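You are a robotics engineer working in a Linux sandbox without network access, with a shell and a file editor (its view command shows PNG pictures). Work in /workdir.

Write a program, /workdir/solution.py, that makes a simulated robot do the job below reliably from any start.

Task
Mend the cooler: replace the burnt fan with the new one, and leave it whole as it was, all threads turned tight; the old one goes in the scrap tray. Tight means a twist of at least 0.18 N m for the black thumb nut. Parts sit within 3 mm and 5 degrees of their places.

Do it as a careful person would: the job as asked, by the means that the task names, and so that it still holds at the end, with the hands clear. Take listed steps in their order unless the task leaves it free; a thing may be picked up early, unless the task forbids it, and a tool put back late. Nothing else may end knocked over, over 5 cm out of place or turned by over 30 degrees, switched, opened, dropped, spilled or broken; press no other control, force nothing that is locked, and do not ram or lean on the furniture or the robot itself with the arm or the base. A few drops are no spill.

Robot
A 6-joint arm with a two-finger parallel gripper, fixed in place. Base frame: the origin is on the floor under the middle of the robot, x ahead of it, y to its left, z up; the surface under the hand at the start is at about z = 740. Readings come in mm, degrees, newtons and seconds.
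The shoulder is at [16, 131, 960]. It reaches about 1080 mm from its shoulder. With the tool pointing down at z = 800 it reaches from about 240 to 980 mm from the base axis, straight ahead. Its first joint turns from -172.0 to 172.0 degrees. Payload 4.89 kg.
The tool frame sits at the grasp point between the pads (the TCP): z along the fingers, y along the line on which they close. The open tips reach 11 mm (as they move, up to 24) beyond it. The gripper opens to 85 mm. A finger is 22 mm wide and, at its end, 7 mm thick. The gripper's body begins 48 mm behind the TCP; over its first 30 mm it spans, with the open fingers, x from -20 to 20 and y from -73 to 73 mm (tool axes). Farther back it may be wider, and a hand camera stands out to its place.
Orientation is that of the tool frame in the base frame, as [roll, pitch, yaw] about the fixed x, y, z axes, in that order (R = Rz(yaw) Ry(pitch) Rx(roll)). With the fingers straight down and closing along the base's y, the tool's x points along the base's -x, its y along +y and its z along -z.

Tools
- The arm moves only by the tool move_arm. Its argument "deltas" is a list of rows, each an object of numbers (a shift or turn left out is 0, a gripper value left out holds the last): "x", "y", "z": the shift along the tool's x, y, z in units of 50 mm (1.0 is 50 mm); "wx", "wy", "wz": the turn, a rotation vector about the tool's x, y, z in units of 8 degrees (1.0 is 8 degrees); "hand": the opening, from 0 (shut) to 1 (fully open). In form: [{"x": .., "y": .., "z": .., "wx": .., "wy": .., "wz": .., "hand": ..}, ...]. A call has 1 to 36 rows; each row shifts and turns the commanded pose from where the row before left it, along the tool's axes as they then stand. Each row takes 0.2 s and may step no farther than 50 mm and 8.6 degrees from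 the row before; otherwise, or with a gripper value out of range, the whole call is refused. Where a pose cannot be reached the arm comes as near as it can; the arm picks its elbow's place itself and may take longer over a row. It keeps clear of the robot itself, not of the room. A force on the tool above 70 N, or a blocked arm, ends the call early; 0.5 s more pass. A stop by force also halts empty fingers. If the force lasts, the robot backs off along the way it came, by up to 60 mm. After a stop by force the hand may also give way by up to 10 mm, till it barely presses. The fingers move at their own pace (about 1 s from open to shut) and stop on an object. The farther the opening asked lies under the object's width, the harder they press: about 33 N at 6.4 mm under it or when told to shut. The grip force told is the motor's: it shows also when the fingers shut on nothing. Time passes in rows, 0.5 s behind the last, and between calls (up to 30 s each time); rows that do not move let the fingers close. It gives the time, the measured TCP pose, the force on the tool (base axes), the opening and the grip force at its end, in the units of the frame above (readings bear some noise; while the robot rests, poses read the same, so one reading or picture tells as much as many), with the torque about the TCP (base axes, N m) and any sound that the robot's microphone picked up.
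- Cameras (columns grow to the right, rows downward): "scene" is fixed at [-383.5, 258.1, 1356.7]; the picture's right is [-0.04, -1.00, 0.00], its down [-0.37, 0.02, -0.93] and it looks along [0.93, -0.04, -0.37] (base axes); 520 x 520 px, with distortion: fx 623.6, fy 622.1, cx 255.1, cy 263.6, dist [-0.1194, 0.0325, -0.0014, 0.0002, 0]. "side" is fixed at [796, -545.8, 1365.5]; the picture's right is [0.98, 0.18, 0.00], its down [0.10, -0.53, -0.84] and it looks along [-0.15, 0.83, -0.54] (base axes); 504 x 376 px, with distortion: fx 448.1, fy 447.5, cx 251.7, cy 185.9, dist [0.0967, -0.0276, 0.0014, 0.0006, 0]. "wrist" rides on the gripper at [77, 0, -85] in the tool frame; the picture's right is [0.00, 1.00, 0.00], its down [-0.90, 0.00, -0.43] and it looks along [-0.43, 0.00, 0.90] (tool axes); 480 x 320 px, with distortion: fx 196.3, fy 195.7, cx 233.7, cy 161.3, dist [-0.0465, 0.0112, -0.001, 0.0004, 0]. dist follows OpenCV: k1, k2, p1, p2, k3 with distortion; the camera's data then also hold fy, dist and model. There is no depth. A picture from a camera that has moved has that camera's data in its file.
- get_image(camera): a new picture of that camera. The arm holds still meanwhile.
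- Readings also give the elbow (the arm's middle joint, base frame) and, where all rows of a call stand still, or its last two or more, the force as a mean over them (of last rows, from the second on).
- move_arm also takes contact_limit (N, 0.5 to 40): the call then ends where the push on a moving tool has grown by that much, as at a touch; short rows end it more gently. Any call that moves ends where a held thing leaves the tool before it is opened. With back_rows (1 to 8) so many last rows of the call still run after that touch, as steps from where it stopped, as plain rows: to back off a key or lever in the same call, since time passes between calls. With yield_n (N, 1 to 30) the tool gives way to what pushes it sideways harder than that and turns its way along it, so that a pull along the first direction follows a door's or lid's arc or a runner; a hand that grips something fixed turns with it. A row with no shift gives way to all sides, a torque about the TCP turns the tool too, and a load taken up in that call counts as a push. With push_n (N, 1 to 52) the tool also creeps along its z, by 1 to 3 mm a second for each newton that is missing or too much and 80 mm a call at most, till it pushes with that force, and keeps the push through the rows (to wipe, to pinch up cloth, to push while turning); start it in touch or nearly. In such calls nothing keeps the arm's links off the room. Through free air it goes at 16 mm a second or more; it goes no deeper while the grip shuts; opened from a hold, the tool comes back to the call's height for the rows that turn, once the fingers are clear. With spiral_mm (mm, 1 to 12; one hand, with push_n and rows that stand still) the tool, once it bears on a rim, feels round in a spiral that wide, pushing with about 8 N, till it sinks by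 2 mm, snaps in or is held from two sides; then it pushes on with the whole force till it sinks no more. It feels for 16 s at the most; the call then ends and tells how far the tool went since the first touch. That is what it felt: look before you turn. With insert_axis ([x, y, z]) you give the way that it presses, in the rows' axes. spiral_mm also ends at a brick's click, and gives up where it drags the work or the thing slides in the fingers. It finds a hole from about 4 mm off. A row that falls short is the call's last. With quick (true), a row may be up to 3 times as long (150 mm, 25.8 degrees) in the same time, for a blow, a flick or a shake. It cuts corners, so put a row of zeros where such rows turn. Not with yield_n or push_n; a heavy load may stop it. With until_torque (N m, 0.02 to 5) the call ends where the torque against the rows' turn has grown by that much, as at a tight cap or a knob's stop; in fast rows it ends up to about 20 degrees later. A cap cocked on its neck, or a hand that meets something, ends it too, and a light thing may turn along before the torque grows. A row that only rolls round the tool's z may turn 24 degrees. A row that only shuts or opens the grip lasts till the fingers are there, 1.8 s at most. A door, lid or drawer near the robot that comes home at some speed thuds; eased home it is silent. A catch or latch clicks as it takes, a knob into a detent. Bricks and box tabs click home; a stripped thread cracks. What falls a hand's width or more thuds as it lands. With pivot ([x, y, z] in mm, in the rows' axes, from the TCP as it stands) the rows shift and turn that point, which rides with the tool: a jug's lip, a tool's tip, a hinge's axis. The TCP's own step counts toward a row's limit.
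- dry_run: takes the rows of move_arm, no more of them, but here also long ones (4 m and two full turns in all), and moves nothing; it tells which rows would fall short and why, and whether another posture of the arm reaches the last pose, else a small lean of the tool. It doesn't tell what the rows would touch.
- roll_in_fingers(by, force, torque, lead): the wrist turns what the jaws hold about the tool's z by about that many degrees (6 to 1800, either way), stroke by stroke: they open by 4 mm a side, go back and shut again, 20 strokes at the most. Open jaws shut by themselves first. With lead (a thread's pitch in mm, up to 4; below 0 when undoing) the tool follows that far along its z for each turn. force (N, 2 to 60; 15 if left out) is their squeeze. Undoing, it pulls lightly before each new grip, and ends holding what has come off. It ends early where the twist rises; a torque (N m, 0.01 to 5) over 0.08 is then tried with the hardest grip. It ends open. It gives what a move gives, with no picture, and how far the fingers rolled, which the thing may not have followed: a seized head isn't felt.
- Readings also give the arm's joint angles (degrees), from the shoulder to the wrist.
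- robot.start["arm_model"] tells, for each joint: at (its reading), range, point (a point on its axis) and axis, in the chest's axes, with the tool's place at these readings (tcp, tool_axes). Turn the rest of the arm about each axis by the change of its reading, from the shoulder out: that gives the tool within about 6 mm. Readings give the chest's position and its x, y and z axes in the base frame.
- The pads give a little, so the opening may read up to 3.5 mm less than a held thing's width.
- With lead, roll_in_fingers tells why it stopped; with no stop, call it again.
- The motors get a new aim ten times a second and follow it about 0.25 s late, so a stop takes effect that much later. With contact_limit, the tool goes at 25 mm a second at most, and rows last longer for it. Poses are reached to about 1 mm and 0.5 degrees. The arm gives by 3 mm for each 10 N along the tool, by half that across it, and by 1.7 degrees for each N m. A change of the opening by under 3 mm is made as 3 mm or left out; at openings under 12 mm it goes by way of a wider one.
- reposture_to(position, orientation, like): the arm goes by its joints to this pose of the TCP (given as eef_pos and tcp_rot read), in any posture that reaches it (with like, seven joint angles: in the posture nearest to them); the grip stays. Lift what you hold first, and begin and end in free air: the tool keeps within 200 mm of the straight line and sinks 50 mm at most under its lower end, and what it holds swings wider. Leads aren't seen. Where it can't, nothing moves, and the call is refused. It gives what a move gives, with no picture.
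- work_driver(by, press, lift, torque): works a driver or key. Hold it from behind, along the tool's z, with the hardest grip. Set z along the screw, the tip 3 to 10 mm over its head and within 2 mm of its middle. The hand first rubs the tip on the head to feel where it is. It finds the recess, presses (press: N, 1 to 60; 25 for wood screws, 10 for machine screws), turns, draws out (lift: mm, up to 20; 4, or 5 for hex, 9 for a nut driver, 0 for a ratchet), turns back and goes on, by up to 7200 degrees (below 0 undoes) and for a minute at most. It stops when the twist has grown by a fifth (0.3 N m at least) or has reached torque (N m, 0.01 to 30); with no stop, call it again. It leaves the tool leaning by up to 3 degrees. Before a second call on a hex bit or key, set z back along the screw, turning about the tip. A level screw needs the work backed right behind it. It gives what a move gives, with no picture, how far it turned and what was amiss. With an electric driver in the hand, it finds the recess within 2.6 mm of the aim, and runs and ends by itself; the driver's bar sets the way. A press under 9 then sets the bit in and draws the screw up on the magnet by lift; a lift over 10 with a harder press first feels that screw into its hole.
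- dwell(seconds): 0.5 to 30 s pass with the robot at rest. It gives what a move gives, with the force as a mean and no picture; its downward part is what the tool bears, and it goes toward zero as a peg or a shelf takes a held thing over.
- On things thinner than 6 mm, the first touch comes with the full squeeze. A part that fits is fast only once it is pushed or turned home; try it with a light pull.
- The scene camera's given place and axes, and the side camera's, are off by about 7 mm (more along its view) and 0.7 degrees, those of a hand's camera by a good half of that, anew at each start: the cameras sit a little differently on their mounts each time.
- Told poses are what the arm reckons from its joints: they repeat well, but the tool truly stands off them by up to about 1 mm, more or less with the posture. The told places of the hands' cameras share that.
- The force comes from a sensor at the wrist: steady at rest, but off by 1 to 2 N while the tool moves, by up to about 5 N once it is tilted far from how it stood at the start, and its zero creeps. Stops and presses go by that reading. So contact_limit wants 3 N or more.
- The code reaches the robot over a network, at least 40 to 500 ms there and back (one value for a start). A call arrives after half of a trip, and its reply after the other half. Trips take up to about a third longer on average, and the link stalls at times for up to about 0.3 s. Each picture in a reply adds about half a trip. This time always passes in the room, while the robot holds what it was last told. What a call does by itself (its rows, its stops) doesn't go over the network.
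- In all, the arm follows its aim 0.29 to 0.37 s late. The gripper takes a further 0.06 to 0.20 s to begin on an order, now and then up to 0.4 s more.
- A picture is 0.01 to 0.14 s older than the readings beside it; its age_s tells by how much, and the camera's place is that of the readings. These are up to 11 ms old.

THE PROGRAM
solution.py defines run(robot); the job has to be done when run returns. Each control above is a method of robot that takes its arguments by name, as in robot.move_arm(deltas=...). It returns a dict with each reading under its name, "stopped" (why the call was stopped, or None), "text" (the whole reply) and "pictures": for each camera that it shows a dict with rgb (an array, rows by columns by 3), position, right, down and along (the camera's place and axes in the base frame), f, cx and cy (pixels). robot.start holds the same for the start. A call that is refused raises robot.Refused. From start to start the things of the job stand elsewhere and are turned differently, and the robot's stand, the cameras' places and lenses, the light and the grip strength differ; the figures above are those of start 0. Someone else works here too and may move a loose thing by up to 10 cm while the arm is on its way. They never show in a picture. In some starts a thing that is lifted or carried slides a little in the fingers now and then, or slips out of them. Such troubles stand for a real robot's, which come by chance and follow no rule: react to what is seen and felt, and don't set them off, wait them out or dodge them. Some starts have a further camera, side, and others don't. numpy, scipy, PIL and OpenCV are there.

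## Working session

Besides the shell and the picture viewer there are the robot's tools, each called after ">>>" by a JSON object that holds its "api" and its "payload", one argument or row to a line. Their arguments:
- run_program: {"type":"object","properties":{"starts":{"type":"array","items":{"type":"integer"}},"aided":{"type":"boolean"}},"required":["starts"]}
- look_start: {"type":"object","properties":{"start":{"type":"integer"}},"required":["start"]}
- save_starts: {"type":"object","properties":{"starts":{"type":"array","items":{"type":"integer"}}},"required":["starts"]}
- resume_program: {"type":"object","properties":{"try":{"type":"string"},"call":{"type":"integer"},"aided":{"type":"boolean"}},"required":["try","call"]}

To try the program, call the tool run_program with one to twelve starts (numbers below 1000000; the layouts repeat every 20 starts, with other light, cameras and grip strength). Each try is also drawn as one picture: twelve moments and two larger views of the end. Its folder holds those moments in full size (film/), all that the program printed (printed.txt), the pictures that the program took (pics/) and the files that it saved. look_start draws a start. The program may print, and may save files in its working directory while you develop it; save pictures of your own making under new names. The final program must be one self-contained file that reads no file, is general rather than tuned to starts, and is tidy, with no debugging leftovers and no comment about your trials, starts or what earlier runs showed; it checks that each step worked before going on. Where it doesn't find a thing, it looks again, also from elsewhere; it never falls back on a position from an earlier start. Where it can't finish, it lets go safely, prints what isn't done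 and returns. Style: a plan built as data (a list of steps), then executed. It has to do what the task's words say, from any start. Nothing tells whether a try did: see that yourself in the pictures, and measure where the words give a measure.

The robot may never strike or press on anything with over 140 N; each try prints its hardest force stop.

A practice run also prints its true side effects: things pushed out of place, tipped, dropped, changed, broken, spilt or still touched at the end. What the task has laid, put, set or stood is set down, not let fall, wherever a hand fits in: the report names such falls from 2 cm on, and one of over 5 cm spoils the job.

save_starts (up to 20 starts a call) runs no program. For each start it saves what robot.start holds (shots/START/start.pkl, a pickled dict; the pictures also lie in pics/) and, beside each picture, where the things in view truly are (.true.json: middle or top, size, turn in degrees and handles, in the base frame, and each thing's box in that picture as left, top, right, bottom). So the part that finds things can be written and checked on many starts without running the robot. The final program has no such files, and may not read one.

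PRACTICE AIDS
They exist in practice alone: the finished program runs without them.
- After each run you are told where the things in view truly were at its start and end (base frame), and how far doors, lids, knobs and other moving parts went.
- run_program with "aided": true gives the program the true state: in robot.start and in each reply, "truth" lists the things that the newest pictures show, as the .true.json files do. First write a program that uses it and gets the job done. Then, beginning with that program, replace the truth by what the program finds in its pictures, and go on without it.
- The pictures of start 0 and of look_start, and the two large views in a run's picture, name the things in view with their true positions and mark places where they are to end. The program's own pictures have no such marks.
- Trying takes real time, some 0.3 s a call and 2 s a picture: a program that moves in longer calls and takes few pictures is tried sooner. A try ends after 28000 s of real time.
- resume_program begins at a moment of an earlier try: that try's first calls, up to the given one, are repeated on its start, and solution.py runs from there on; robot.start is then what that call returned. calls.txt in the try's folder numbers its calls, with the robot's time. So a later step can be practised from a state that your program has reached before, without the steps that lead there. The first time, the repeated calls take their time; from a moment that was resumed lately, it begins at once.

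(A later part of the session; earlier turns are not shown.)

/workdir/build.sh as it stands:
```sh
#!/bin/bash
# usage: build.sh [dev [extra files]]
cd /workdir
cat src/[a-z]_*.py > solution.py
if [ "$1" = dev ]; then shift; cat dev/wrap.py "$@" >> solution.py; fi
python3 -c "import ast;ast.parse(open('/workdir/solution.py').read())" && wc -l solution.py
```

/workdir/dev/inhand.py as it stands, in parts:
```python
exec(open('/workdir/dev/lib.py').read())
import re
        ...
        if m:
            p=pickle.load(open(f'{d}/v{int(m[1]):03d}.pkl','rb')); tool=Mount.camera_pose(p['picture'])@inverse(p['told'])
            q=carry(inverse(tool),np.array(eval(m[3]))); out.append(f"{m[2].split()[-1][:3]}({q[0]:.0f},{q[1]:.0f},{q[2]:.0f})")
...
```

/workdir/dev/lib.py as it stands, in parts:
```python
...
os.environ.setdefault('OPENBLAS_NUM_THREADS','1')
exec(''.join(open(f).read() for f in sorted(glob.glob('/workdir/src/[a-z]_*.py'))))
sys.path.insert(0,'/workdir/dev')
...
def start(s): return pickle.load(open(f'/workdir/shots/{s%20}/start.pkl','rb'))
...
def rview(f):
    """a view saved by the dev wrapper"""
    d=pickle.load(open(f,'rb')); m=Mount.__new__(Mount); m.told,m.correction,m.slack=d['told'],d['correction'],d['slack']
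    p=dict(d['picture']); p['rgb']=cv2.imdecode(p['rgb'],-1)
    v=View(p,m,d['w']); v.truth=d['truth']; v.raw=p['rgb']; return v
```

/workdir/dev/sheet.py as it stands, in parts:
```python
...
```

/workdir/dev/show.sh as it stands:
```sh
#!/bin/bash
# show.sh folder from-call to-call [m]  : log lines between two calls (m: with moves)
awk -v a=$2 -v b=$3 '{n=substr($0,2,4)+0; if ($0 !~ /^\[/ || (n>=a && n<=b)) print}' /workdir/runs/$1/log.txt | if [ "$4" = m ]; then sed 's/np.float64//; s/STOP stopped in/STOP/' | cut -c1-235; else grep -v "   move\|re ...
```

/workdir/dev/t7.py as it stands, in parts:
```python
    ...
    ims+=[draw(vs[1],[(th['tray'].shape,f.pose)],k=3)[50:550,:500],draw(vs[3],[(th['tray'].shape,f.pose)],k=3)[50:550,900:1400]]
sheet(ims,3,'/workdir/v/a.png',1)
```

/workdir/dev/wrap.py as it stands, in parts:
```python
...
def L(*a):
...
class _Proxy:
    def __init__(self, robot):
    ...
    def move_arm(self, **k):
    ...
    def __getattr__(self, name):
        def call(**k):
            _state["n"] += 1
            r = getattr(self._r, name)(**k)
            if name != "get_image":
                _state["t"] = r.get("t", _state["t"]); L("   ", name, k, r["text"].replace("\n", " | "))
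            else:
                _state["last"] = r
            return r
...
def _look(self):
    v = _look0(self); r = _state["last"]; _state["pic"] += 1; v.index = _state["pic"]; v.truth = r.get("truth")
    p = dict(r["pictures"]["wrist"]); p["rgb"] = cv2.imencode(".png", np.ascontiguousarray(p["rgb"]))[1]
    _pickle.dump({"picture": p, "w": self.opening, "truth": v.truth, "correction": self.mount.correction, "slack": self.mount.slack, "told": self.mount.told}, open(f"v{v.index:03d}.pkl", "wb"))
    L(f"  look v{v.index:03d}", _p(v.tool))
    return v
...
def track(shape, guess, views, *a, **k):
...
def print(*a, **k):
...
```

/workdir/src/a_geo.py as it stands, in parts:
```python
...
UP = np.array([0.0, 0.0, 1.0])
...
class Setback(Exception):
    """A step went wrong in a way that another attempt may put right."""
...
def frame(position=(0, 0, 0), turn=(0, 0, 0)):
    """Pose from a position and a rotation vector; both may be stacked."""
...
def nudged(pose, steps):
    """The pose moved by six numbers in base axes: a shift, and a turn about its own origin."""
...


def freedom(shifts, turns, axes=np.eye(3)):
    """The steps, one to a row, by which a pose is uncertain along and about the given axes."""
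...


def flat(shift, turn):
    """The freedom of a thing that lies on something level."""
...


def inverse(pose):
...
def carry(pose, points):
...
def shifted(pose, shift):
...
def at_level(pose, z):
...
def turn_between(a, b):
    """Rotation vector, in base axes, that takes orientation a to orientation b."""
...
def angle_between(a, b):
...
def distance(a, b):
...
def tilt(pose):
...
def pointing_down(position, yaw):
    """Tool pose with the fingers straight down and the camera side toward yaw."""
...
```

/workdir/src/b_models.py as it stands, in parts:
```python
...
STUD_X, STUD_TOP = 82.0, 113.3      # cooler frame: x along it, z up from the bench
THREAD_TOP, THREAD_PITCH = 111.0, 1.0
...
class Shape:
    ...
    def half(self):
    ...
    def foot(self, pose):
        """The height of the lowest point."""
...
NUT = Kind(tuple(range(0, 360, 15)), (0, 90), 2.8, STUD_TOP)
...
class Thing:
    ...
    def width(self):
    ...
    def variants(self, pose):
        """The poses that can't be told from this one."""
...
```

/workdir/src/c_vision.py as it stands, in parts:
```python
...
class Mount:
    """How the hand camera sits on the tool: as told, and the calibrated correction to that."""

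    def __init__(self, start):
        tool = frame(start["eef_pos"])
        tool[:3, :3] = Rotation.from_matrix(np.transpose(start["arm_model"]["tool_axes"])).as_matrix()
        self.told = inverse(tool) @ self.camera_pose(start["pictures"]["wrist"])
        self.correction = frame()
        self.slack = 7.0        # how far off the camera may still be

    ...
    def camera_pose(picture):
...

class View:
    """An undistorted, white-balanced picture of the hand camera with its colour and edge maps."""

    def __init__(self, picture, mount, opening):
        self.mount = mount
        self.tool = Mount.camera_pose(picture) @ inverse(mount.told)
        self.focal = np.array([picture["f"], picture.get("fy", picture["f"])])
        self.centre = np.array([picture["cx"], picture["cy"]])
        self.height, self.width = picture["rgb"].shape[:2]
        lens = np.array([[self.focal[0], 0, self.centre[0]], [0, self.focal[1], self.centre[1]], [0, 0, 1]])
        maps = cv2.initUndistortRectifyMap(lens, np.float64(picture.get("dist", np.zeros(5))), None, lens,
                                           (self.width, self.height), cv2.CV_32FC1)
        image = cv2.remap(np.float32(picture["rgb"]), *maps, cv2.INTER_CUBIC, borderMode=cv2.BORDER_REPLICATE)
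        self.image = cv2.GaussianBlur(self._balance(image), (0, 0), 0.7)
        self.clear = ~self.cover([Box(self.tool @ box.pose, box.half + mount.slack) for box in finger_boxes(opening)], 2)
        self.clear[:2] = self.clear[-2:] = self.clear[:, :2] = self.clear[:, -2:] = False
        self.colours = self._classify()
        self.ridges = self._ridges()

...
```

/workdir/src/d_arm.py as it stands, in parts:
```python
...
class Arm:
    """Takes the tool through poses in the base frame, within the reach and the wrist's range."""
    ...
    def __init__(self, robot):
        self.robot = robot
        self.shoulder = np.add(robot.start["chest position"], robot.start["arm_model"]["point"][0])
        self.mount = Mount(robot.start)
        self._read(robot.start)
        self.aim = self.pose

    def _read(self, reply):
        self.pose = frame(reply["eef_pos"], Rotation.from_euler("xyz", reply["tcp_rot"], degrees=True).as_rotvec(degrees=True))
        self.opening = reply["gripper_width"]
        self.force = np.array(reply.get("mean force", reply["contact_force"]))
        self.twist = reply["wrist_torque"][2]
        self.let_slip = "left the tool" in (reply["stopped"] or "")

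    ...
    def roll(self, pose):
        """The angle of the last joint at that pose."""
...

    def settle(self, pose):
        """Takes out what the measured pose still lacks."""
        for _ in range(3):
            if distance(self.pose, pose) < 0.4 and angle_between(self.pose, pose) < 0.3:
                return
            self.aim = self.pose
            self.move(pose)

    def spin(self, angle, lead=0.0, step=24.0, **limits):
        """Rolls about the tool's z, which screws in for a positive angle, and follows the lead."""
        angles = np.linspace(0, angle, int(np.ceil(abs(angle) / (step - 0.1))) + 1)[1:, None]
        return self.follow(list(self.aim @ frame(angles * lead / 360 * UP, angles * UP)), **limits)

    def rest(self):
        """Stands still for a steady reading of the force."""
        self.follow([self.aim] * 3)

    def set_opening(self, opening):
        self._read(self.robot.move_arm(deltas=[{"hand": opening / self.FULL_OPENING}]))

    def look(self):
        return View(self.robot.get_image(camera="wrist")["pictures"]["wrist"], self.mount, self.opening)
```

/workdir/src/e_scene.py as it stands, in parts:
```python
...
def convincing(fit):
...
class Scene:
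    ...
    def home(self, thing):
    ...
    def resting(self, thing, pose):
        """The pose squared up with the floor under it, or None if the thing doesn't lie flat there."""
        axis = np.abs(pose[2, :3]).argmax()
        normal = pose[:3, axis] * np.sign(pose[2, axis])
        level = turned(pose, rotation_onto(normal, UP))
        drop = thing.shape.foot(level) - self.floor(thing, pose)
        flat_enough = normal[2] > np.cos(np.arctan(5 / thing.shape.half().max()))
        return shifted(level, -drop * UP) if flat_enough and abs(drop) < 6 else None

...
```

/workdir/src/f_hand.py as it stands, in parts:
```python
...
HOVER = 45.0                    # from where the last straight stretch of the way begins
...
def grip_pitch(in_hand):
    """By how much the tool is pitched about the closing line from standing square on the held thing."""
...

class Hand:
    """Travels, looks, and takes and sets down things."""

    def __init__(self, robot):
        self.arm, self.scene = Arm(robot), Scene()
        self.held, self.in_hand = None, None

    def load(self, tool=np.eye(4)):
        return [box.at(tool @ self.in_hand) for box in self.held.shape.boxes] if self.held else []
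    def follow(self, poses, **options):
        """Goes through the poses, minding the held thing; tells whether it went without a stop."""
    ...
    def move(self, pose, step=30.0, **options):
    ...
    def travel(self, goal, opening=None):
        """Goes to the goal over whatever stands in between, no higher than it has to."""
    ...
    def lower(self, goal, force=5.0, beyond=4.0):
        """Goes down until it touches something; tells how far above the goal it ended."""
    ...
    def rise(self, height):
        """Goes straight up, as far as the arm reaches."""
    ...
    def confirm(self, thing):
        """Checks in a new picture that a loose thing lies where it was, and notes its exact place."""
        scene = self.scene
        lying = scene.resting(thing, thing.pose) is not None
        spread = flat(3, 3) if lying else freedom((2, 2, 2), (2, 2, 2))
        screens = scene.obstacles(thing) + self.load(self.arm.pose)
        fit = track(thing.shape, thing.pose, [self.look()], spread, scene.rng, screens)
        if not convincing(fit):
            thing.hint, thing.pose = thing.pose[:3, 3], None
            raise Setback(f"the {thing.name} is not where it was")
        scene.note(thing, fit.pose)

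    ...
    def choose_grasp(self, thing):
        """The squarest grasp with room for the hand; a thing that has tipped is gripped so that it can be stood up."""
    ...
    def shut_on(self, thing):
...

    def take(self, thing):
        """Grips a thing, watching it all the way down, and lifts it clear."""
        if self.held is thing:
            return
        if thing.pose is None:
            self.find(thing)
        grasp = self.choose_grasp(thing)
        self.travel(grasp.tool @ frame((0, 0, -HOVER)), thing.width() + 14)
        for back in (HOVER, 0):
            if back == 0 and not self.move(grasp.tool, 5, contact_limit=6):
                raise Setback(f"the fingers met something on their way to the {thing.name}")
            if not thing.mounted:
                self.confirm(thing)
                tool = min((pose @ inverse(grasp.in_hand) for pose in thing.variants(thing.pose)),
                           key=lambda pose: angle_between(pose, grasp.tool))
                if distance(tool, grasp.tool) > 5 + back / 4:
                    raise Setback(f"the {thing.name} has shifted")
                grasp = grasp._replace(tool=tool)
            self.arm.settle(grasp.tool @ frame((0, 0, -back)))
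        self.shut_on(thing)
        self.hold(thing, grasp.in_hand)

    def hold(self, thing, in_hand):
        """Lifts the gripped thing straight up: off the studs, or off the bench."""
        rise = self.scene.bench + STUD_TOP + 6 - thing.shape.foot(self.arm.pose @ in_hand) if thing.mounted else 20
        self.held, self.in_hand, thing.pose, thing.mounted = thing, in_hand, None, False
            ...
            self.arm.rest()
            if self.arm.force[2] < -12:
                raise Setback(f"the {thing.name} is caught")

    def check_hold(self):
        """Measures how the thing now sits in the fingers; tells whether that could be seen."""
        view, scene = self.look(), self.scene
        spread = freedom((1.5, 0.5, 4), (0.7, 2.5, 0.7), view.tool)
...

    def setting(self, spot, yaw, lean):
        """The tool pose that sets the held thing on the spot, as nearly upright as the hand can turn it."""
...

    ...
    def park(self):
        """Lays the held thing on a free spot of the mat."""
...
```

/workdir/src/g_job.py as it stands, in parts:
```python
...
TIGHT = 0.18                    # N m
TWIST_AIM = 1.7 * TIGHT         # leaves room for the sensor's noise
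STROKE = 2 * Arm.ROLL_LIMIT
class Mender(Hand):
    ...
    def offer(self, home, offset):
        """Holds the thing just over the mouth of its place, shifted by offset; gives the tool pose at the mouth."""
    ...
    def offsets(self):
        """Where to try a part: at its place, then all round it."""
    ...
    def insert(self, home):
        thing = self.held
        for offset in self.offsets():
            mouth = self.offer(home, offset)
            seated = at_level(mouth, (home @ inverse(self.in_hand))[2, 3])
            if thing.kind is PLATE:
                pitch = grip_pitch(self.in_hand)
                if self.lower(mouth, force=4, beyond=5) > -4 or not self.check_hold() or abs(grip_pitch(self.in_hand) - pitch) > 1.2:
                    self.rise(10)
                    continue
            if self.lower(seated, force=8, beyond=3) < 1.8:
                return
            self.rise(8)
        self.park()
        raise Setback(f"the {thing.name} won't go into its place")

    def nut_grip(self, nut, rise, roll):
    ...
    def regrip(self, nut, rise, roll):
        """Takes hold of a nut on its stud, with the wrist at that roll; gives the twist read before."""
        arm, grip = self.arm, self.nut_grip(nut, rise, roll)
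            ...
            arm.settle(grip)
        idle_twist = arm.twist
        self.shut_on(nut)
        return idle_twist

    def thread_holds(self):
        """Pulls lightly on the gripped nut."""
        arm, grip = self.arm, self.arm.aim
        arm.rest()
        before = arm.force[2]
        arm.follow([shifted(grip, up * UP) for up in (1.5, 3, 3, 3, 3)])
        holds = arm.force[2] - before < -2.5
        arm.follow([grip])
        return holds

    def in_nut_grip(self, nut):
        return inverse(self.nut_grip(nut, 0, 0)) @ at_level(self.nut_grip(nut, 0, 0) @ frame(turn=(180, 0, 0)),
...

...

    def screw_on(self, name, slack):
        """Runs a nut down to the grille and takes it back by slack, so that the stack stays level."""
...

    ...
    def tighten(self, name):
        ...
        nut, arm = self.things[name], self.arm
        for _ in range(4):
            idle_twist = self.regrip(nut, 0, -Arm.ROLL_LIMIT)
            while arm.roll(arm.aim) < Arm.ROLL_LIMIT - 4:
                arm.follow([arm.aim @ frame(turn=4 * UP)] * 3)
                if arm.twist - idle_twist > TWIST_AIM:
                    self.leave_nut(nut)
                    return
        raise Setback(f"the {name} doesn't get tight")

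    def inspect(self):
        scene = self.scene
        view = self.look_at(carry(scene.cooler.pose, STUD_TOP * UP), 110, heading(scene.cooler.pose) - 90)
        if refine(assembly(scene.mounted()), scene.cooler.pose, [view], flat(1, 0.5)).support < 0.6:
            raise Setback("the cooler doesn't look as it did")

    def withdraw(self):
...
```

```bash
cd /workdir; cat > dev/ed.py <<'EOF'
def sub(f,a,b):
    f='/workdir/src/'+{'a':'a_geo','b':'b_models','c':'c_vision','d':'d_arm','e':'e_scene','f':'f_hand','g':'g_job'}[f]+'.py' if len(f)==1 else f
    s=open(f).read(); assert s.count(a)==1,(f,a,s.count(a))
    open(f,'w').write(s.replace(a,b))
def between(f,a,b,new):
    """replace from the start of a up to (not including) b"""
    f='/workdir/src/'+{'a':'a_geo','b':'b_models','c':'c_vision','d':'d_arm','e':'e_scene','f':'f_hand','g':'g_job'}[f]+'.py' if len(f)==1 else f
    s=open(f).read(); assert s.count(a)==1,(f,a,s.count(a)); i=s.index(a); j=s.index(b,i+1) if b else len(s)
    open(f,'w').write(s[:i]+new+s[j:])
EOF
python3 - <<'EOF'
exec(open('/workdir/dev/ed.py').read())
between('c','    def __init__(self, start):','class View','''    def __init__(self, picture, tool):
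        camera = frame(picture["position"])
        camera[:3, :3] = Rotation.from_matrix(np.transpose([picture["right"], picture["down"], picture["along"]])).as_matrix()
        self.told = inverse(tool) @ camera
        self.correction = frame()
        self.slack = 7.0        # how far off the camera may still be


''')
sub('c','''    def __init__(self, picture, mount, opening):
        self.mount = mount
        self.tool = Mount.camera_pose(picture) @ inverse(mount.told)
''','''    def __init__(self, picture, mount, tool, opening):
        self.mount, self.tool = mount, tool
''')
sub('d','''        self.mount = Mount(robot.start)
        self._read(robot.start)
        self.aim = self.pose
''','''        self._read(robot.start)
        self.aim = self.pose
        self.mount = Mount(robot.start["pictures"]["wrist"], self.pose)
        self.idle_pull = self.idle_twist = 0.0
''')
sub('d','''        self.force = np.array(reply.get("mean force", reply["contact_force"]))
''','''        self.pull = -reply.get("mean force", reply["contact_force"])[2]
''')
between('d','    def settle(self','    def spin','''    def settle(self, pose):
        """Takes out what the measured pose still lacks, by halves, since every move errs a little."""
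        self.move(pose) if distance(self.aim, pose) + angle_between(self.aim, pose) > 0.05 else None
        for _ in range(3):
            if distance(self.pose, pose) < 0.55 and angle_between(self.pose, pose) < 0.4:
                return
            self.aim = nudged(pose, np.r_[(self.pose - pose)[:3, 3], turn_between(pose, self.pose)] / 2)
            self.move(pose)

''')
sub('d','''        self.move(pose) if distance(self.aim, pose) + angle_between(self.aim, pose) > 0.05 else None
''','''        if distance(self.aim, pose) + angle_between(self.aim, pose) > 0.05:
            self.move(pose)
''')
between('d','    def rest(self',None,'''    def rest(self):
        """Stands still for steady readings."""
        self._read(self.robot.dwell(seconds=0.5))

    def tare(self):
        """Notes what the wrist's sensor reads in free air."""
        self.rest()
        self.idle_pull, self.idle_twist = self.pull, self.twist

    def set_opening(self, opening):
        self._read(self.robot.move_arm(deltas=[{"hand": min(opening / self.FULL_OPENING, 1)}]))

    def look(self):
        self.rest()
        return View(self.robot.get_image(camera="wrist")["pictures"]["wrist"], self.mount, self.pose, self.opening)
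''')
sub('e','''        flat_enough = normal[2] > np.cos(np.arctan(5 / thing.shape.half().max()))
''','''        flat_enough = np.abs(carry(level - pose, thing.shape.corners)[:, 2]).max() < 4.5
''')
sub('f','self.arm.force[2] < -12','self.arm.pull > 12')
between('f','        grasp = self.choose_grasp(thing)\n        self.travel','        self.shut_on(thing)','''        for _ in range(4):
            grasp = self.choose_grasp(thing)
            self.travel(grasp.tool @ frame((0, 0, -HOVER)), thing.width() + 14)
            tool = self.aim_at(thing, grasp)
            if distance(tool, grasp.tool) < 2.5:
                break
        else:
            raise Setback(f"the {thing.name} won't lie still")
        if not self.move(tool, 5, contact_limit=6):
            raise Setback(f"the fingers met something on their way to the {thing.name}")
        tool = self.aim_at(thing, grasp)
        if distance(tool, self.arm.pose) > 5:
            raise Setback(f"the {thing.name} has shifted")
        self.arm.settle(tool)
''')
sub('f','''    def take(self, thing):''','''    def aim_at(self, thing, grasp):
        """The tool pose of the grasp on the thing as it lies now."""
        if not thing.mounted:
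            self.confirm(thing)
        return min((pose @ inverse(grasp.in_hand) for pose in thing.variants(thing.pose)),
                   key=lambda tool: angle_between(tool, grasp.tool))

    def take(self, thing):''')
sub('f','''        self.shut_on(thing)
        self.hold(thing, grasp.in_hand)
''','''        self.shut_on(thing)
        self.hold(thing, between_pads(inverse(self.arm.pose) @ tool @ grasp.in_hand))
''')
sub('f','''class Hand:''','''def between_pads(in_hand):
    """A pose in the tool frame less what the flat pads rule out: it can only slide and pitch."""
    return frame(in_hand[:3, 3] * (1, 0, 1), (180, 0, 0)) @ frame(turn=(0, -grip_pitch(in_hand), 0))


class Hand:''')
between('f','        view, scene = self.look(), self.scene','    def setting','''        view, plays = self.look(), [((1.5, 0.4, 4), (0.5, 4, 0.5))]
        if self.held.kind is NUT:       # so small that its size says little of its distance
            plays.insert(0, ((0, 0.4, 4), (0, 0, 0)))
        for shifts, turns in plays:
            fit = track(self.held.shape, view.tool @ self.in_hand, [view], freedom(shifts, turns, view.tool), self.scene.rng)
            if convincing(fit):
                self.in_hand = between_pads(inverse(view.tool) @ fit.pose)
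                return True
        return False

''')
sub('f','spread = flat(3, 3) if lying else','spread = flat(3, 0 if thing.kind is NUT and tilt(thing.pose) < 20 else 3) if lying else')
sub('g','''        """Takes hold of a nut on its stud, with the wrist at that roll; gives the twist read before."""''','''        """Takes hold of a nut on its stud, with the wrist at that roll."""''')
sub('g','''        idle_twist = arm.twist
        self.shut_on(nut)
        return idle_twist
''','''        arm.tare()
        self.shut_on(nut)
''')
between('g','        arm, grip = self.arm, self.arm.aim\n','    def in_nut_grip','''        arm, grip = self.arm, self.arm.aim
        arm.follow([at_level(grip, max(grip[2, 3], arm.pose[2, 3]) + up) for up in (1.5, 3, 3, 3, 3)])
        holds = arm.pull - arm.idle_pull > 2.5
        if holds:
            arm.follow([at_level(grip, arm.pose[2, 3])])
        return holds

''')
between('g','        for offset in self.offsets():\n            mouth = self.offer(home, offset)\n            if self.lower(mouth, force=4, beyond=6)','    def screw_on','''        for offset in self.offsets():
            mouth = self.offer(home, offset)
            arm.tare()
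            if self.lower(mouth, force=4, beyond=6) < (THREAD_TOP - STUD_TOP) / 2:
                self.move(shifted(arm.aim, -1.2 * UP))
                arm.spin(Arm.ROLL_LIMIT - arm.roll(arm.aim), THREAD_PITCH)
                if self.thread_holds():
                    self.held, nut.pose, nut.mounted = None, scene.home(nut), True
                    return THREAD_TOP - nut.shape.foot(nut.home) - THREAD_PITCH / 2
            self.rise(8)
        self.park()
        raise Setback(f"the {nut.name} won't go onto its thread")

''')
sub('g','idle_twist = self.regrip(nut, 0, -Arm.ROLL_LIMIT)','self.regrip(nut, 0, -Arm.ROLL_LIMIT)')
sub('g','arm.twist - idle_twist','arm.twist - arm.idle_twist')
sub('g','TWIST_AIM = 1.7 * TIGHT         #','TWIST_AIM = 2 * TIGHT           #')
sub('/workdir/dev/wrap.py','"told": self.mount.told}, open(f"v','"told": self.mount.told, "tool": v.tool}, open(f"v')
sub('/workdir/dev/wrap.py','''L("   ", name, k, r["text"].replace("\\n", " | "))''','''L(f"   move {name} {k} -> {r['eef_pos']} {r['tcp_rot']} F{r.get('mean force', r['contact_force'])} T{r['wrist_torque']} w{r['gripper_width']}", ("STOP " + r["stopped"]) if r["stopped"] else "", " | ".join(l for l in r["text"].splitlines() if "heard" in l))''')
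sub('/workdir/dev/lib.py',"v=View(p,m,d['w']);","v=View(p,m,d['tool'],d['w']);")
sub('/workdir/dev/inhand.py',"tool=Mount.camera_pose(p['picture'])@inverse(p['told'])","tool=p['tool']")
EOF
cat > /tmp/a.py <<'EOF'
exec(open('/workdir/dev/lib.py').read())
for p in (0,20,-40,120):
    ih=inverse(frame(turn=(0,p,0))@pointing_down((1,0,18),0)); print(p,grip_pitch(ih),np.abs(between_pads(ih)-ih).max())
EOF
python3 /tmp/a.py; ./build.sh dev
```

```text
0 -0.0 2.204364238465236e-15
20 20.0 2.204364238465236e-15
-40 -39.99999999999999 2.2043642384652354e-15
120 119.99999999999999 2.204364238465236e-15
1762 solution.py
```

>>> {"api": "run_program", "payload": {
  "starts": [10,6,0,14,1,2,3,19],
  "aided": true
}}

```text
start 10: the program ran to its end; ended at 906 s after 552 calls; force stops 0; side effects: none; picture: runs/013_start10/film.png
truly, at the start (base frame, mm): fan middle [630.0, -106.0, 800.0], turned -90.0 degrees; fan middle [746.0, -192.0, 754.0], turned 38.0 degrees; fan middle [630.0, -194.0, 800.0], turned -90.0 degrees; blue fan frame middle [630.0, -150.0, 819.0], turned -90.0 degrees; yellow filter cassette middle [630.0, -150.0, 830.0], turned -90.0 degrees; fan grille middle [630.0, -150.0, 840.0], turned -90.0 degrees; black thumb nut middle [630.0, -68.0, 853.0], turned -90.0 degrees; black thumb nut middle [630.0, -232.0, 853.0], turned -90.0 degrees; burnt fan middle [630.0, -150.0, 800.0], turned -90.0 degrees; scrap tray top [658.0, -457.0, 744.0], turned -107.0 degrees; leaflet middle [895.0, -140.0, 873.0], turned -90.0 degrees; scrap tray middle [658.0, -457.0, 755.0], turned -107.0 degrees
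truly, at the end (base frame, mm): fan middle [630.0, -106.0, 800.0], turned -90.0 degrees; fan middle [630.0, -150.0, 800.0], turned 90.0 degrees; fan middle [630.0, -194.0, 800.0], turned -90.0 degrees; blue fan frame middle [631.0, -150.0, 819.0], turned -90.0 degrees; yellow filter cassette middle [630.0, -150.0, 830.0], turned -90.0 degrees; fan grille middle [630.0, -150.0, 840.0], turned -90.0 degrees; black thumb nut middle [630.0, -68.0, 853.0], turned 168.0 degrees; black thumb nut middle [630.0, -232.0, 853.0], turned -153.0 degrees; burnt fan middle [663.0, -458.0, 758.0], turned -18.0 degrees; scrap tray top [658.0, -457.0, 744.0], turned -107.0 degrees; leaflet middle [895.0, -140.0, 873.0], turned -90.0 degrees; scrap tray middle [658.0, -457.0, 755.0], turned -107.0 degrees
put the burnt fan in the scrap tray: the tray is not where it was
The cooler is mended.
t=905.8 calls=552

start 6: the program ran to its end; ended at 987 s after 575 calls; force stops 0; side effects: none; picture: runs/013_start6/film.png
truly, at the start (base frame, mm): fan middle [780.0, -256.0, 800.0], turned -90.0 degrees; fan middle [866.0, -466.0, 754.0], turned 158.0 degrees; fan middle [780.0, -344.0, 800.0], turned -90.0 degrees; blue fan frame middle [780.0, -300.0, 819.0], turned -90.0 degrees; yellow filter cassette middle [780.0, -300.0, 830.0], turned -90.0 degrees; fan grille middle [780.0, -300.0, 840.0], turned -90.0 degrees; black thumb nut middle [780.0, -218.0, 853.0], turned -90.0 degrees; black thumb nut middle [780.0, -382.0, 853.0], turned -90.0 degrees; burnt fan middle [780.0, -300.0, 800.0], turned -90.0 degrees; scrap tray top [800.0, -655.0, 744.0], turned -90.0 degrees
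truly, at the end (base frame, mm): fan middle [780.0, -256.0, 800.0], turned -90.0 degrees; fan middle [780.0, -300.0, 800.0], turned -90.0 degrees; fan middle [780.0, -344.0, 800.0], turned -90.0 degrees; blue fan frame middle [780.0, -300.0, 819.0], turned -90.0 degrees; yellow filter cassette middle [780.0, -300.0, 830.0], turned -90.0 degrees; fan grille middle [780.0, -299.0, 840.0], turned -90.0 degrees; black thumb nut middle [780.0, -218.0, 853.0], turned 12.0 degrees; black thumb nut middle [780.0, -382.0, 853.0], turned 165.0 degrees; burnt fan middle [777.0, -655.0, 758.0], turned 178.0 degrees; scrap tray top [800.0, -655.0, 744.0], turned -90.0 degrees; leaflet middle [1037.0, -284.0, 873.0], turned -97.0 degrees
The cooler is mended.
t=987.0 calls=575

start 0: the program ran to its end; ended at 899 s after 571 calls; force stops 0; side effects: none; picture: runs/013_start0/film.png
truly, at the start (base frame, mm): fan middle [591.0, 300.0, 800.0], turned -45.0 degrees; fan middle [828.0, 138.0, 754.0], turned 33.0 degrees; fan middle [653.0, 238.0, 800.0], turned -45.0 degrees; blue fan frame middle [622.0, 269.0, 819.0], turned -45.0 degrees; yellow filter cassette middle [622.0, 269.0, 830.0], turned -45.0 degrees; fan grille middle [622.0, 269.0, 840.0], turned -45.0 degrees; black thumb nut middle [564.0, 327.0, 853.0], turned -45.0 degrees; black thumb nut middle [680.0, 211.0, 853.0], turned -45.0 degrees; burnt fan middle [622.0, 269.0, 800.0], turned -45.0 degrees; scrap tray top [887.0, 32.0, 744.0], turned -45.0 degrees
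truly, at the end (base frame, mm): fan middle [591.0, 300.0, 800.0], turned -45.0 degrees; fan middle [623.0, 269.0, 800.0], turned 45.0 degrees; fan middle [654.0, 237.0, 800.0], turned -45.0 degrees; blue fan frame middle [622.0, 269.0, 819.0], turned -45.0 degrees; yellow filter cassette middle [622.0, 269.0, 830.0], turned -45.0 degrees; fan grille middle [622.0, 268.0, 840.0], turned -45.0 degrees; black thumb nut middle [564.0, 327.0, 853.0], turned 7.0 degrees; black thumb nut middle [680.0, 211.0, 853.0], turned 92.0 degrees; burnt fan middle [891.0, 30.0, 758.0], turned -45.0 degrees; scrap tray top [887.0, 32.0, 744.0], turned -45.0 degrees; leaflet middle [878.0, 343.0, 873.0], turned -42.0 degrees
The cooler is mended.
t=898.8 calls=571

start 14: the program ran to its end; ended at 970 s after 538 calls; force stops 0; side effects: none; picture: runs/013_start14/film.png
truly, at the start (base frame, mm): fan middle [680.0, -306.0, 800.0], turned -90.0 degrees; fan middle [782.0, -338.0, 754.0], turned 69.0 degrees; fan middle [680.0, -394.0, 800.0], turned -90.0 degrees; blue fan frame middle [680.0, -350.0, 819.0], turned -90.0 degrees; yellow filter cassette middle [680.0, -350.0, 830.0], turned -90.0 degrees; fan grille middle [680.0, -350.0, 840.0], turned -90.0 degrees; black thumb nut middle [680.0, -268.0, 853.0], turned -90.0 degrees; black thumb nut middle [680.0, -432.0, 853.0], turned -90.0 degrees; burnt fan middle [680.0, -350.0, 800.0], turned -90.0 degrees; scrap tray top [700.0, -705.0, 744.0], turned -90.0 degrees
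truly, at the end (base frame, mm): fan middle [680.0, -306.0, 800.0], turned -90.0 degrees; fan middle [680.0, -349.0, 800.0], turned 0.0 degrees; fan middle [680.0, -394.0, 800.0], turned -90.0 degrees; blue fan frame middle [680.0, -350.0, 819.0], turned -90.0 degrees; yellow filter cassette middle [680.0, -350.0, 830.0], turned -90.0 degrees; fan grille middle [679.0, -350.0, 840.0], turned -90.0 degrees; black thumb nut middle [680.0, -268.0, 853.0], turned 164.0 degrees; black thumb nut middle [680.0, -432.0, 853.0], turned 53.0 degrees; burnt fan middle [700.0, -693.0, 758.0], turned -89.0 degrees; scrap tray top [700.0, -705.0, 744.0], turned -90.0 degrees; leaflet middle [935.0, -405.0, 873.0], turned -92.0 degrees
The cooler is mended.
t=969.5 calls=538

start 1: the program ran to its end; ended at 866 s after 533 calls; force stops 0; side effects: none; picture: runs/013_start1/film.png
truly, at the start (base frame, mm): fan middle [630.0, -106.0, 800.0], turned -90.0 degrees; fan middle [644.0, -332.0, 754.0], turned -99.0 degrees; fan middle [630.0, -194.0, 800.0], turned -90.0 degrees; blue fan frame middle [630.0, -150.0, 819.0], turned -90.0 degrees; yellow filter cassette middle [630.0, -150.0, 830.0], turned -90.0 degrees; fan grille middle [630.0, -150.0, 840.0], turned -90.0 degrees; black thumb nut middle [630.0, -68.0, 853.0], turned -90.0 degrees; black thumb nut middle [630.0, -232.0, 853.0], turned -90.0 degrees; burnt fan middle [630.0, -150.0, 800.0], turned -90.0 degrees; scrap tray top [702.0, -451.0, 744.0], turned 106.0 degrees
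truly, at the end (base frame, mm): fan middle [630.0, -106.0, 800.0], turned -90.0 degrees; fan middle [630.0, -150.0, 800.0], turned -90.0 degrees; fan middle [630.0, -194.0, 800.0], turned -90.0 degrees; blue fan frame middle [630.0, -149.0, 819.0], turned -90.0 degrees; yellow filter cassette middle [630.0, -150.0, 830.0], turned -90.0 degrees; fan grille middle [630.0, -150.0, 840.0], turned -90.0 degrees; black thumb nut middle [630.0, -68.0, 853.0], turned 172.0 degrees; black thumb nut middle [630.0, -232.0, 853.0], turned -141.0 degrees; burnt fan middle [704.0, -456.0, 758.0], turned -74.0 degrees; scrap tray top [702.0, -451.0, 744.0], turned 106.0 degrees; leaflet middle [876.0, -125.0, 873.0], turned -85.0 degrees; scrap tray middle [702.0, -451.0, 755.0], turned 106.0 degrees
put back the filter cassette: the cassette doesn't sit in its place
The cooler is mended.
t=865.7 calls=533

start 2: the program ran to its end; ended at 23 s after 9 calls; force stops 0; side effects: none; picture: runs/013_start2/film.png
truly, at the start (base frame, mm): fan middle [580.0, -256.0, 800.0], turned -90.0 degrees; fan middle [699.0, -542.0, 754.0], turned 65.0 degrees; fan middle [580.0, -344.0, 800.0], turned -90.0 degrees; blue fan frame middle [580.0, -300.0, 819.0], turned -90.0 degrees; yellow filter cassette middle [580.0, -300.0, 830.0], turned -90.0 degrees; fan grille middle [580.0, -300.0, 840.0], turned -90.0 degrees; black thumb nut middle [580.0, -218.0, 853.0], turned -90.0 degrees; black thumb nut middle [580.0, -382.0, 853.0], turned -90.0 degrees; burnt fan middle [580.0, -300.0, 800.0], turned -90.0 degrees; scrap tray top [600.0, -655.0, 744.0], turned -90.0 degrees
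truly, at the end (base frame, mm): fan middle [580.0, -256.0, 800.0], turned -90.0 degrees; fan middle [699.0, -542.0, 754.0], turned 65.0 degrees; fan middle [580.0, -344.0, 800.0], turned -90.0 degrees; blue fan frame middle [580.0, -300.0, 819.0], turned -90.0 degrees; yellow filter cassette middle [580.0, -300.0, 830.0], turned -90.0 degrees; fan grille middle [580.0, -300.0, 840.0], turned -90.0 degrees; black thumb nut middle [580.0, -218.0, 853.0], turned -90.0 degrees; black thumb nut middle [580.0, -382.0, 853.0], turned -90.0 degrees; burnt fan middle [580.0, -300.0, 800.0], turned -90.0 degrees; scrap tray top [600.0, -655.0, 744.0], turned -90.0 degrees; leaflet middle [857.0, -298.0, 873.0], turned -89.0 degrees
Stopped: there is no free room on the bench. Not done: feel for the bench; calibrate the hand camera; find the scrap tray; find the new fan; take off the left nut; take off the right nut; lift off the grille; lift off the filter cassette; lift off the fan frame; pick out the burnt fan; put the burnt fan in the scrap tray; seat the new fan; put back the fan frame; put back the filter cassette; put back the grille; screw on the left nut; screw on the right nut; tighten the left nut; tighten the right nut; check that the left nut is still tight; look the cooler over; take the hand away.
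t=23.2 calls=9

start 3: the program ran to its end; ended at 1039 s after 625 calls; force stops 0; side effects: none; picture: runs/013_start3/film.png
truly, at the start (base frame, mm): fan middle [680.0, -256.0, 800.0], turned -90.0 degrees; fan middle [514.0, -345.0, 754.0], turned -131.0 degrees; fan middle [680.0, -344.0, 800.0], turned -90.0 degrees; blue fan frame middle [680.0, -300.0, 819.0], turned -90.0 degrees; yellow filter cassette middle [680.0, -300.0, 830.0], turned -90.0 degrees; fan grille middle [680.0, -300.0, 840.0], turned -90.0 degrees; black thumb nut middle [680.0, -218.0, 853.0], turned -90.0 degrees; black thumb nut middle [680.0, -382.0, 853.0], turned -90.0 degrees; burnt fan middle [680.0, -300.0, 800.0], turned -90.0 degrees; scrap tray top [741.0, -543.0, 744.0], turned -178.0 degrees; scrap tray middle [741.0, -543.0, 755.0], turned -178.0 degrees
truly, at the end (base frame, mm): fan middle [680.0, -256.0, 800.0], turned -90.0 degrees; fan middle [680.0, -300.0, 800.0], turned -90.0 degrees; fan middle [680.0, -344.0, 800.0], turned -90.0 degrees; blue fan frame middle [680.0, -300.0, 819.0], turned -91.0 degrees; yellow filter cassette middle [680.0, -300.0, 830.0], turned -90.0 degrees; fan grille middle [679.0, -300.0, 840.0], turned -90.0 degrees; black thumb nut middle [680.0, -218.0, 853.0], turned -73.0 degrees; black thumb nut middle [680.0, -382.0, 853.0], turned 39.0 degrees; burnt fan middle [742.0, -550.0, 758.0], turned -88.0 degrees; scrap tray top [741.0, -543.0, 744.0], turned -178.0 degrees; leaflet middle [961.0, -297.0, 873.0], turned -89.0 degrees; scrap tray middle [741.0, -543.0, 755.0], turned -178.0 degrees
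The cooler is mended.
t=1038.9 calls=625

start 19: the program ran to its end; ended at 1122 s after 639 calls; force stops 0; side effects: none; picture: runs/013_start19/film.png
truly, at the start (base frame, mm): fan middle [780.0, -156.0, 800.0], turned -90.0 degrees; fan middle [828.0, -436.0, 754.0], turned 108.0 degrees; fan middle [780.0, -244.0, 800.0], turned -90.0 degrees; blue fan frame middle [780.0, -200.0, 819.0], turned -90.0 degrees; yellow filter cassette middle [780.0, -200.0, 830.0], turned -90.0 degrees; fan grille middle [780.0, -200.0, 840.0], turned -90.0 degrees; black thumb nut middle [780.0, -118.0, 853.0], turned -90.0 degrees; black thumb nut middle [780.0, -282.0, 853.0], turned -90.0 degrees; burnt fan middle [780.0, -200.0, 800.0], turned -90.0 degrees; scrap tray top [800.0, -555.0, 744.0], turned -90.0 degrees
truly, at the end (base frame, mm): fan middle [780.0, -156.0, 800.0], turned -90.0 degrees; fan middle [780.0, -200.0, 800.0], turned -180.0 degrees; fan middle [780.0, -244.0, 800.0], turned -90.0 degrees; blue fan frame middle [780.0, -200.0, 819.0], turned -90.0 degrees; yellow filter cassette middle [779.0, -200.0, 830.0], turned -90.0 degrees; fan grille middle [780.0, -200.0, 840.0], turned -90.0 degrees; black thumb nut middle [780.0, -118.0, 853.0], turned 124.0 degrees; black thumb nut middle [780.0, -282.0, 853.0], turned 124.0 degrees; burnt fan middle [775.0, -554.0, 758.0], turned 0.0 degrees; scrap tray top [800.0, -555.0, 744.0], turned -90.0 degrees; leaflet middle [1025.0, -179.0, 873.0], turned -86.0 degrees
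take off the right nut: the right nut slipped from the fingers
put back the filter cassette: the cassette slipped from the fingers
put back the grille: the grille slipped from the fingers
The cooler is mended.
t=1121.8 calls=639
```

```bash
cd /workdir; cp solution.py dev/solution_013.py; for s in 10 1; do n=$(grep SAYS runs/013_start$s/log.txt | head -1 | cut -c2-5); dev/show.sh 013_start$s $((n-8)) $((n+6)) | grep -v "holds_sq\|> lower\|> take" | cut -c1-200; echo; done; cat > /tmp/a.py <<'EOF'
exec(open('/workdir/dev/lib.py').read())
ims=[cv2.resize(rview(f'/workdir/runs/013_start2/v00{i}.pkl').raw[:,:,::-1],None,fx=1.3,fy=1.3) for i in (1,2)]
import re
for s in (10,6,0,14):
    L=open(f'/workdir/runs/013_start{s}/log.txt').read(); L=L[L.index('STEP seat the new'):]
    n=int(re.findall(r'track:confirm v(\d+)',L)[1]); v=rview(f'/workdir/runs/013_start{s}/v{n:03d}.pkl')
    im=np.uint8(np.clip(255*(v.raw/255.)**0.6,0,255))[150:270,175:295,::-1]; ims.append(cv2.resize(im,(312,312),interpolation=cv2.INTER_CUBIC))
cv2.imwrite('/workdir/v/a.png',np.vstack([np.hstack(ims[:2]),np.hstack(ims[2:])]))
EOF
python3 /tmp/a.py
```

```text
[ 207  373.0]  < choose_setting ((656.1,-454.9,743.8 h72.5 t0.0),180,0) cpu 0.0 
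[ 210  378.6]   FIT f020 track:confirm v18 sup 0.78 fill 0.97 seen 0.59 (657.5,-459.3,754.8 h72.6 t0.0)  | truth scrap tray [658.0, -457.0, 755.0] yaw -107.0 tilt 0 err [-0.5 -2.3 -0.2]
[ 210  378.6]       guess (656.1,-454.9,754.8 h72.5 t0.0)
[ 210  378.6]  < choose_setting ((657.5,-459.3,743.8 h72.6 t0.0),180,0) cpu 0.0 
[ 213  381.1]   FIT f021 track:confirm v19 sup 0.40 fill 0.95 seen 0.59 (656.4,-461.2,754.8 h74.9 t0.0)  | truth scrap tray [658.0, -457.0, 755.0] yaw -107.0 tilt 0 err [-1.6 -4.2 -0.2]
[ 213  381.1]       guess (657.5,-459.3,754.8 h72.6 t0.0)
[ 213  381.1] SAYS put the burnt fan in the scrap tray: the tray is not where it was
[ 214  383.1]  > find tray
[ 217  385.6]   FIT f022 search:tray v20 sup 0.57 fill 0.95 seen 1.00 (658.2,-456.4,754.4 h-17.4 t0.0)  | truth scrap tray [658.0, -457.0, 755.0] yaw -107.0 tilt 0 err [ 0.2  0.6 -0.6]

[ 294  474.7]  < lower -4.55 cpu 0.0 
[ 296  475.8]   FIT f041 track:check_hold v40 sup 0.93 fill 1.00 seen 1.00 (628.9,-150.2,854.7 h-89.6 t0.3)  | truth yellow filter cassette [629.0, -150.0, 854.0] yaw -90.0 tilt 0 err [-0.1 -0.2  0.7]
[ 296  475.8]       guess (629.1,-150.2,854.6 h-89.7 t0.3)
[ 296  475.8]  < check_hold True cpu 0.2 (0.1,0.0,16.4 h0.0 t179.9)
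[ 298  479.9]  < lower 0.55 cpu 0.0 
[ 302  483.8]   FIT f042 track:install v41 sup 0.96 fill 1.00 seen 0.96 (629.2,-150.6,832.3 h-89.6 t1.4)  | truth yellow filter cassette [630.0, -151.0, 830.0] yaw -90.0 tilt 0 err [-0.8  0.4  2.3]
[ 302  483.8]       guess (629.5,-149.5,829.9 h-89.7 t0.0)
[ 302  483.8] SAYS put back the filter cassette: the cassette doesn't sit in its place
[ 303  485.7]  > find cassette
[ 306  488.3]   FIT f043 search:cassette v42 sup 0.96 fill 1.00 seen 0.90 (629.4,-150.2,830.3 h90.5 t0.5)  | truth yellow filter cassette [630.0, -151.0, 830.0] yaw -90.0 tilt 0 err [-0.6  0.8  0.3]
```

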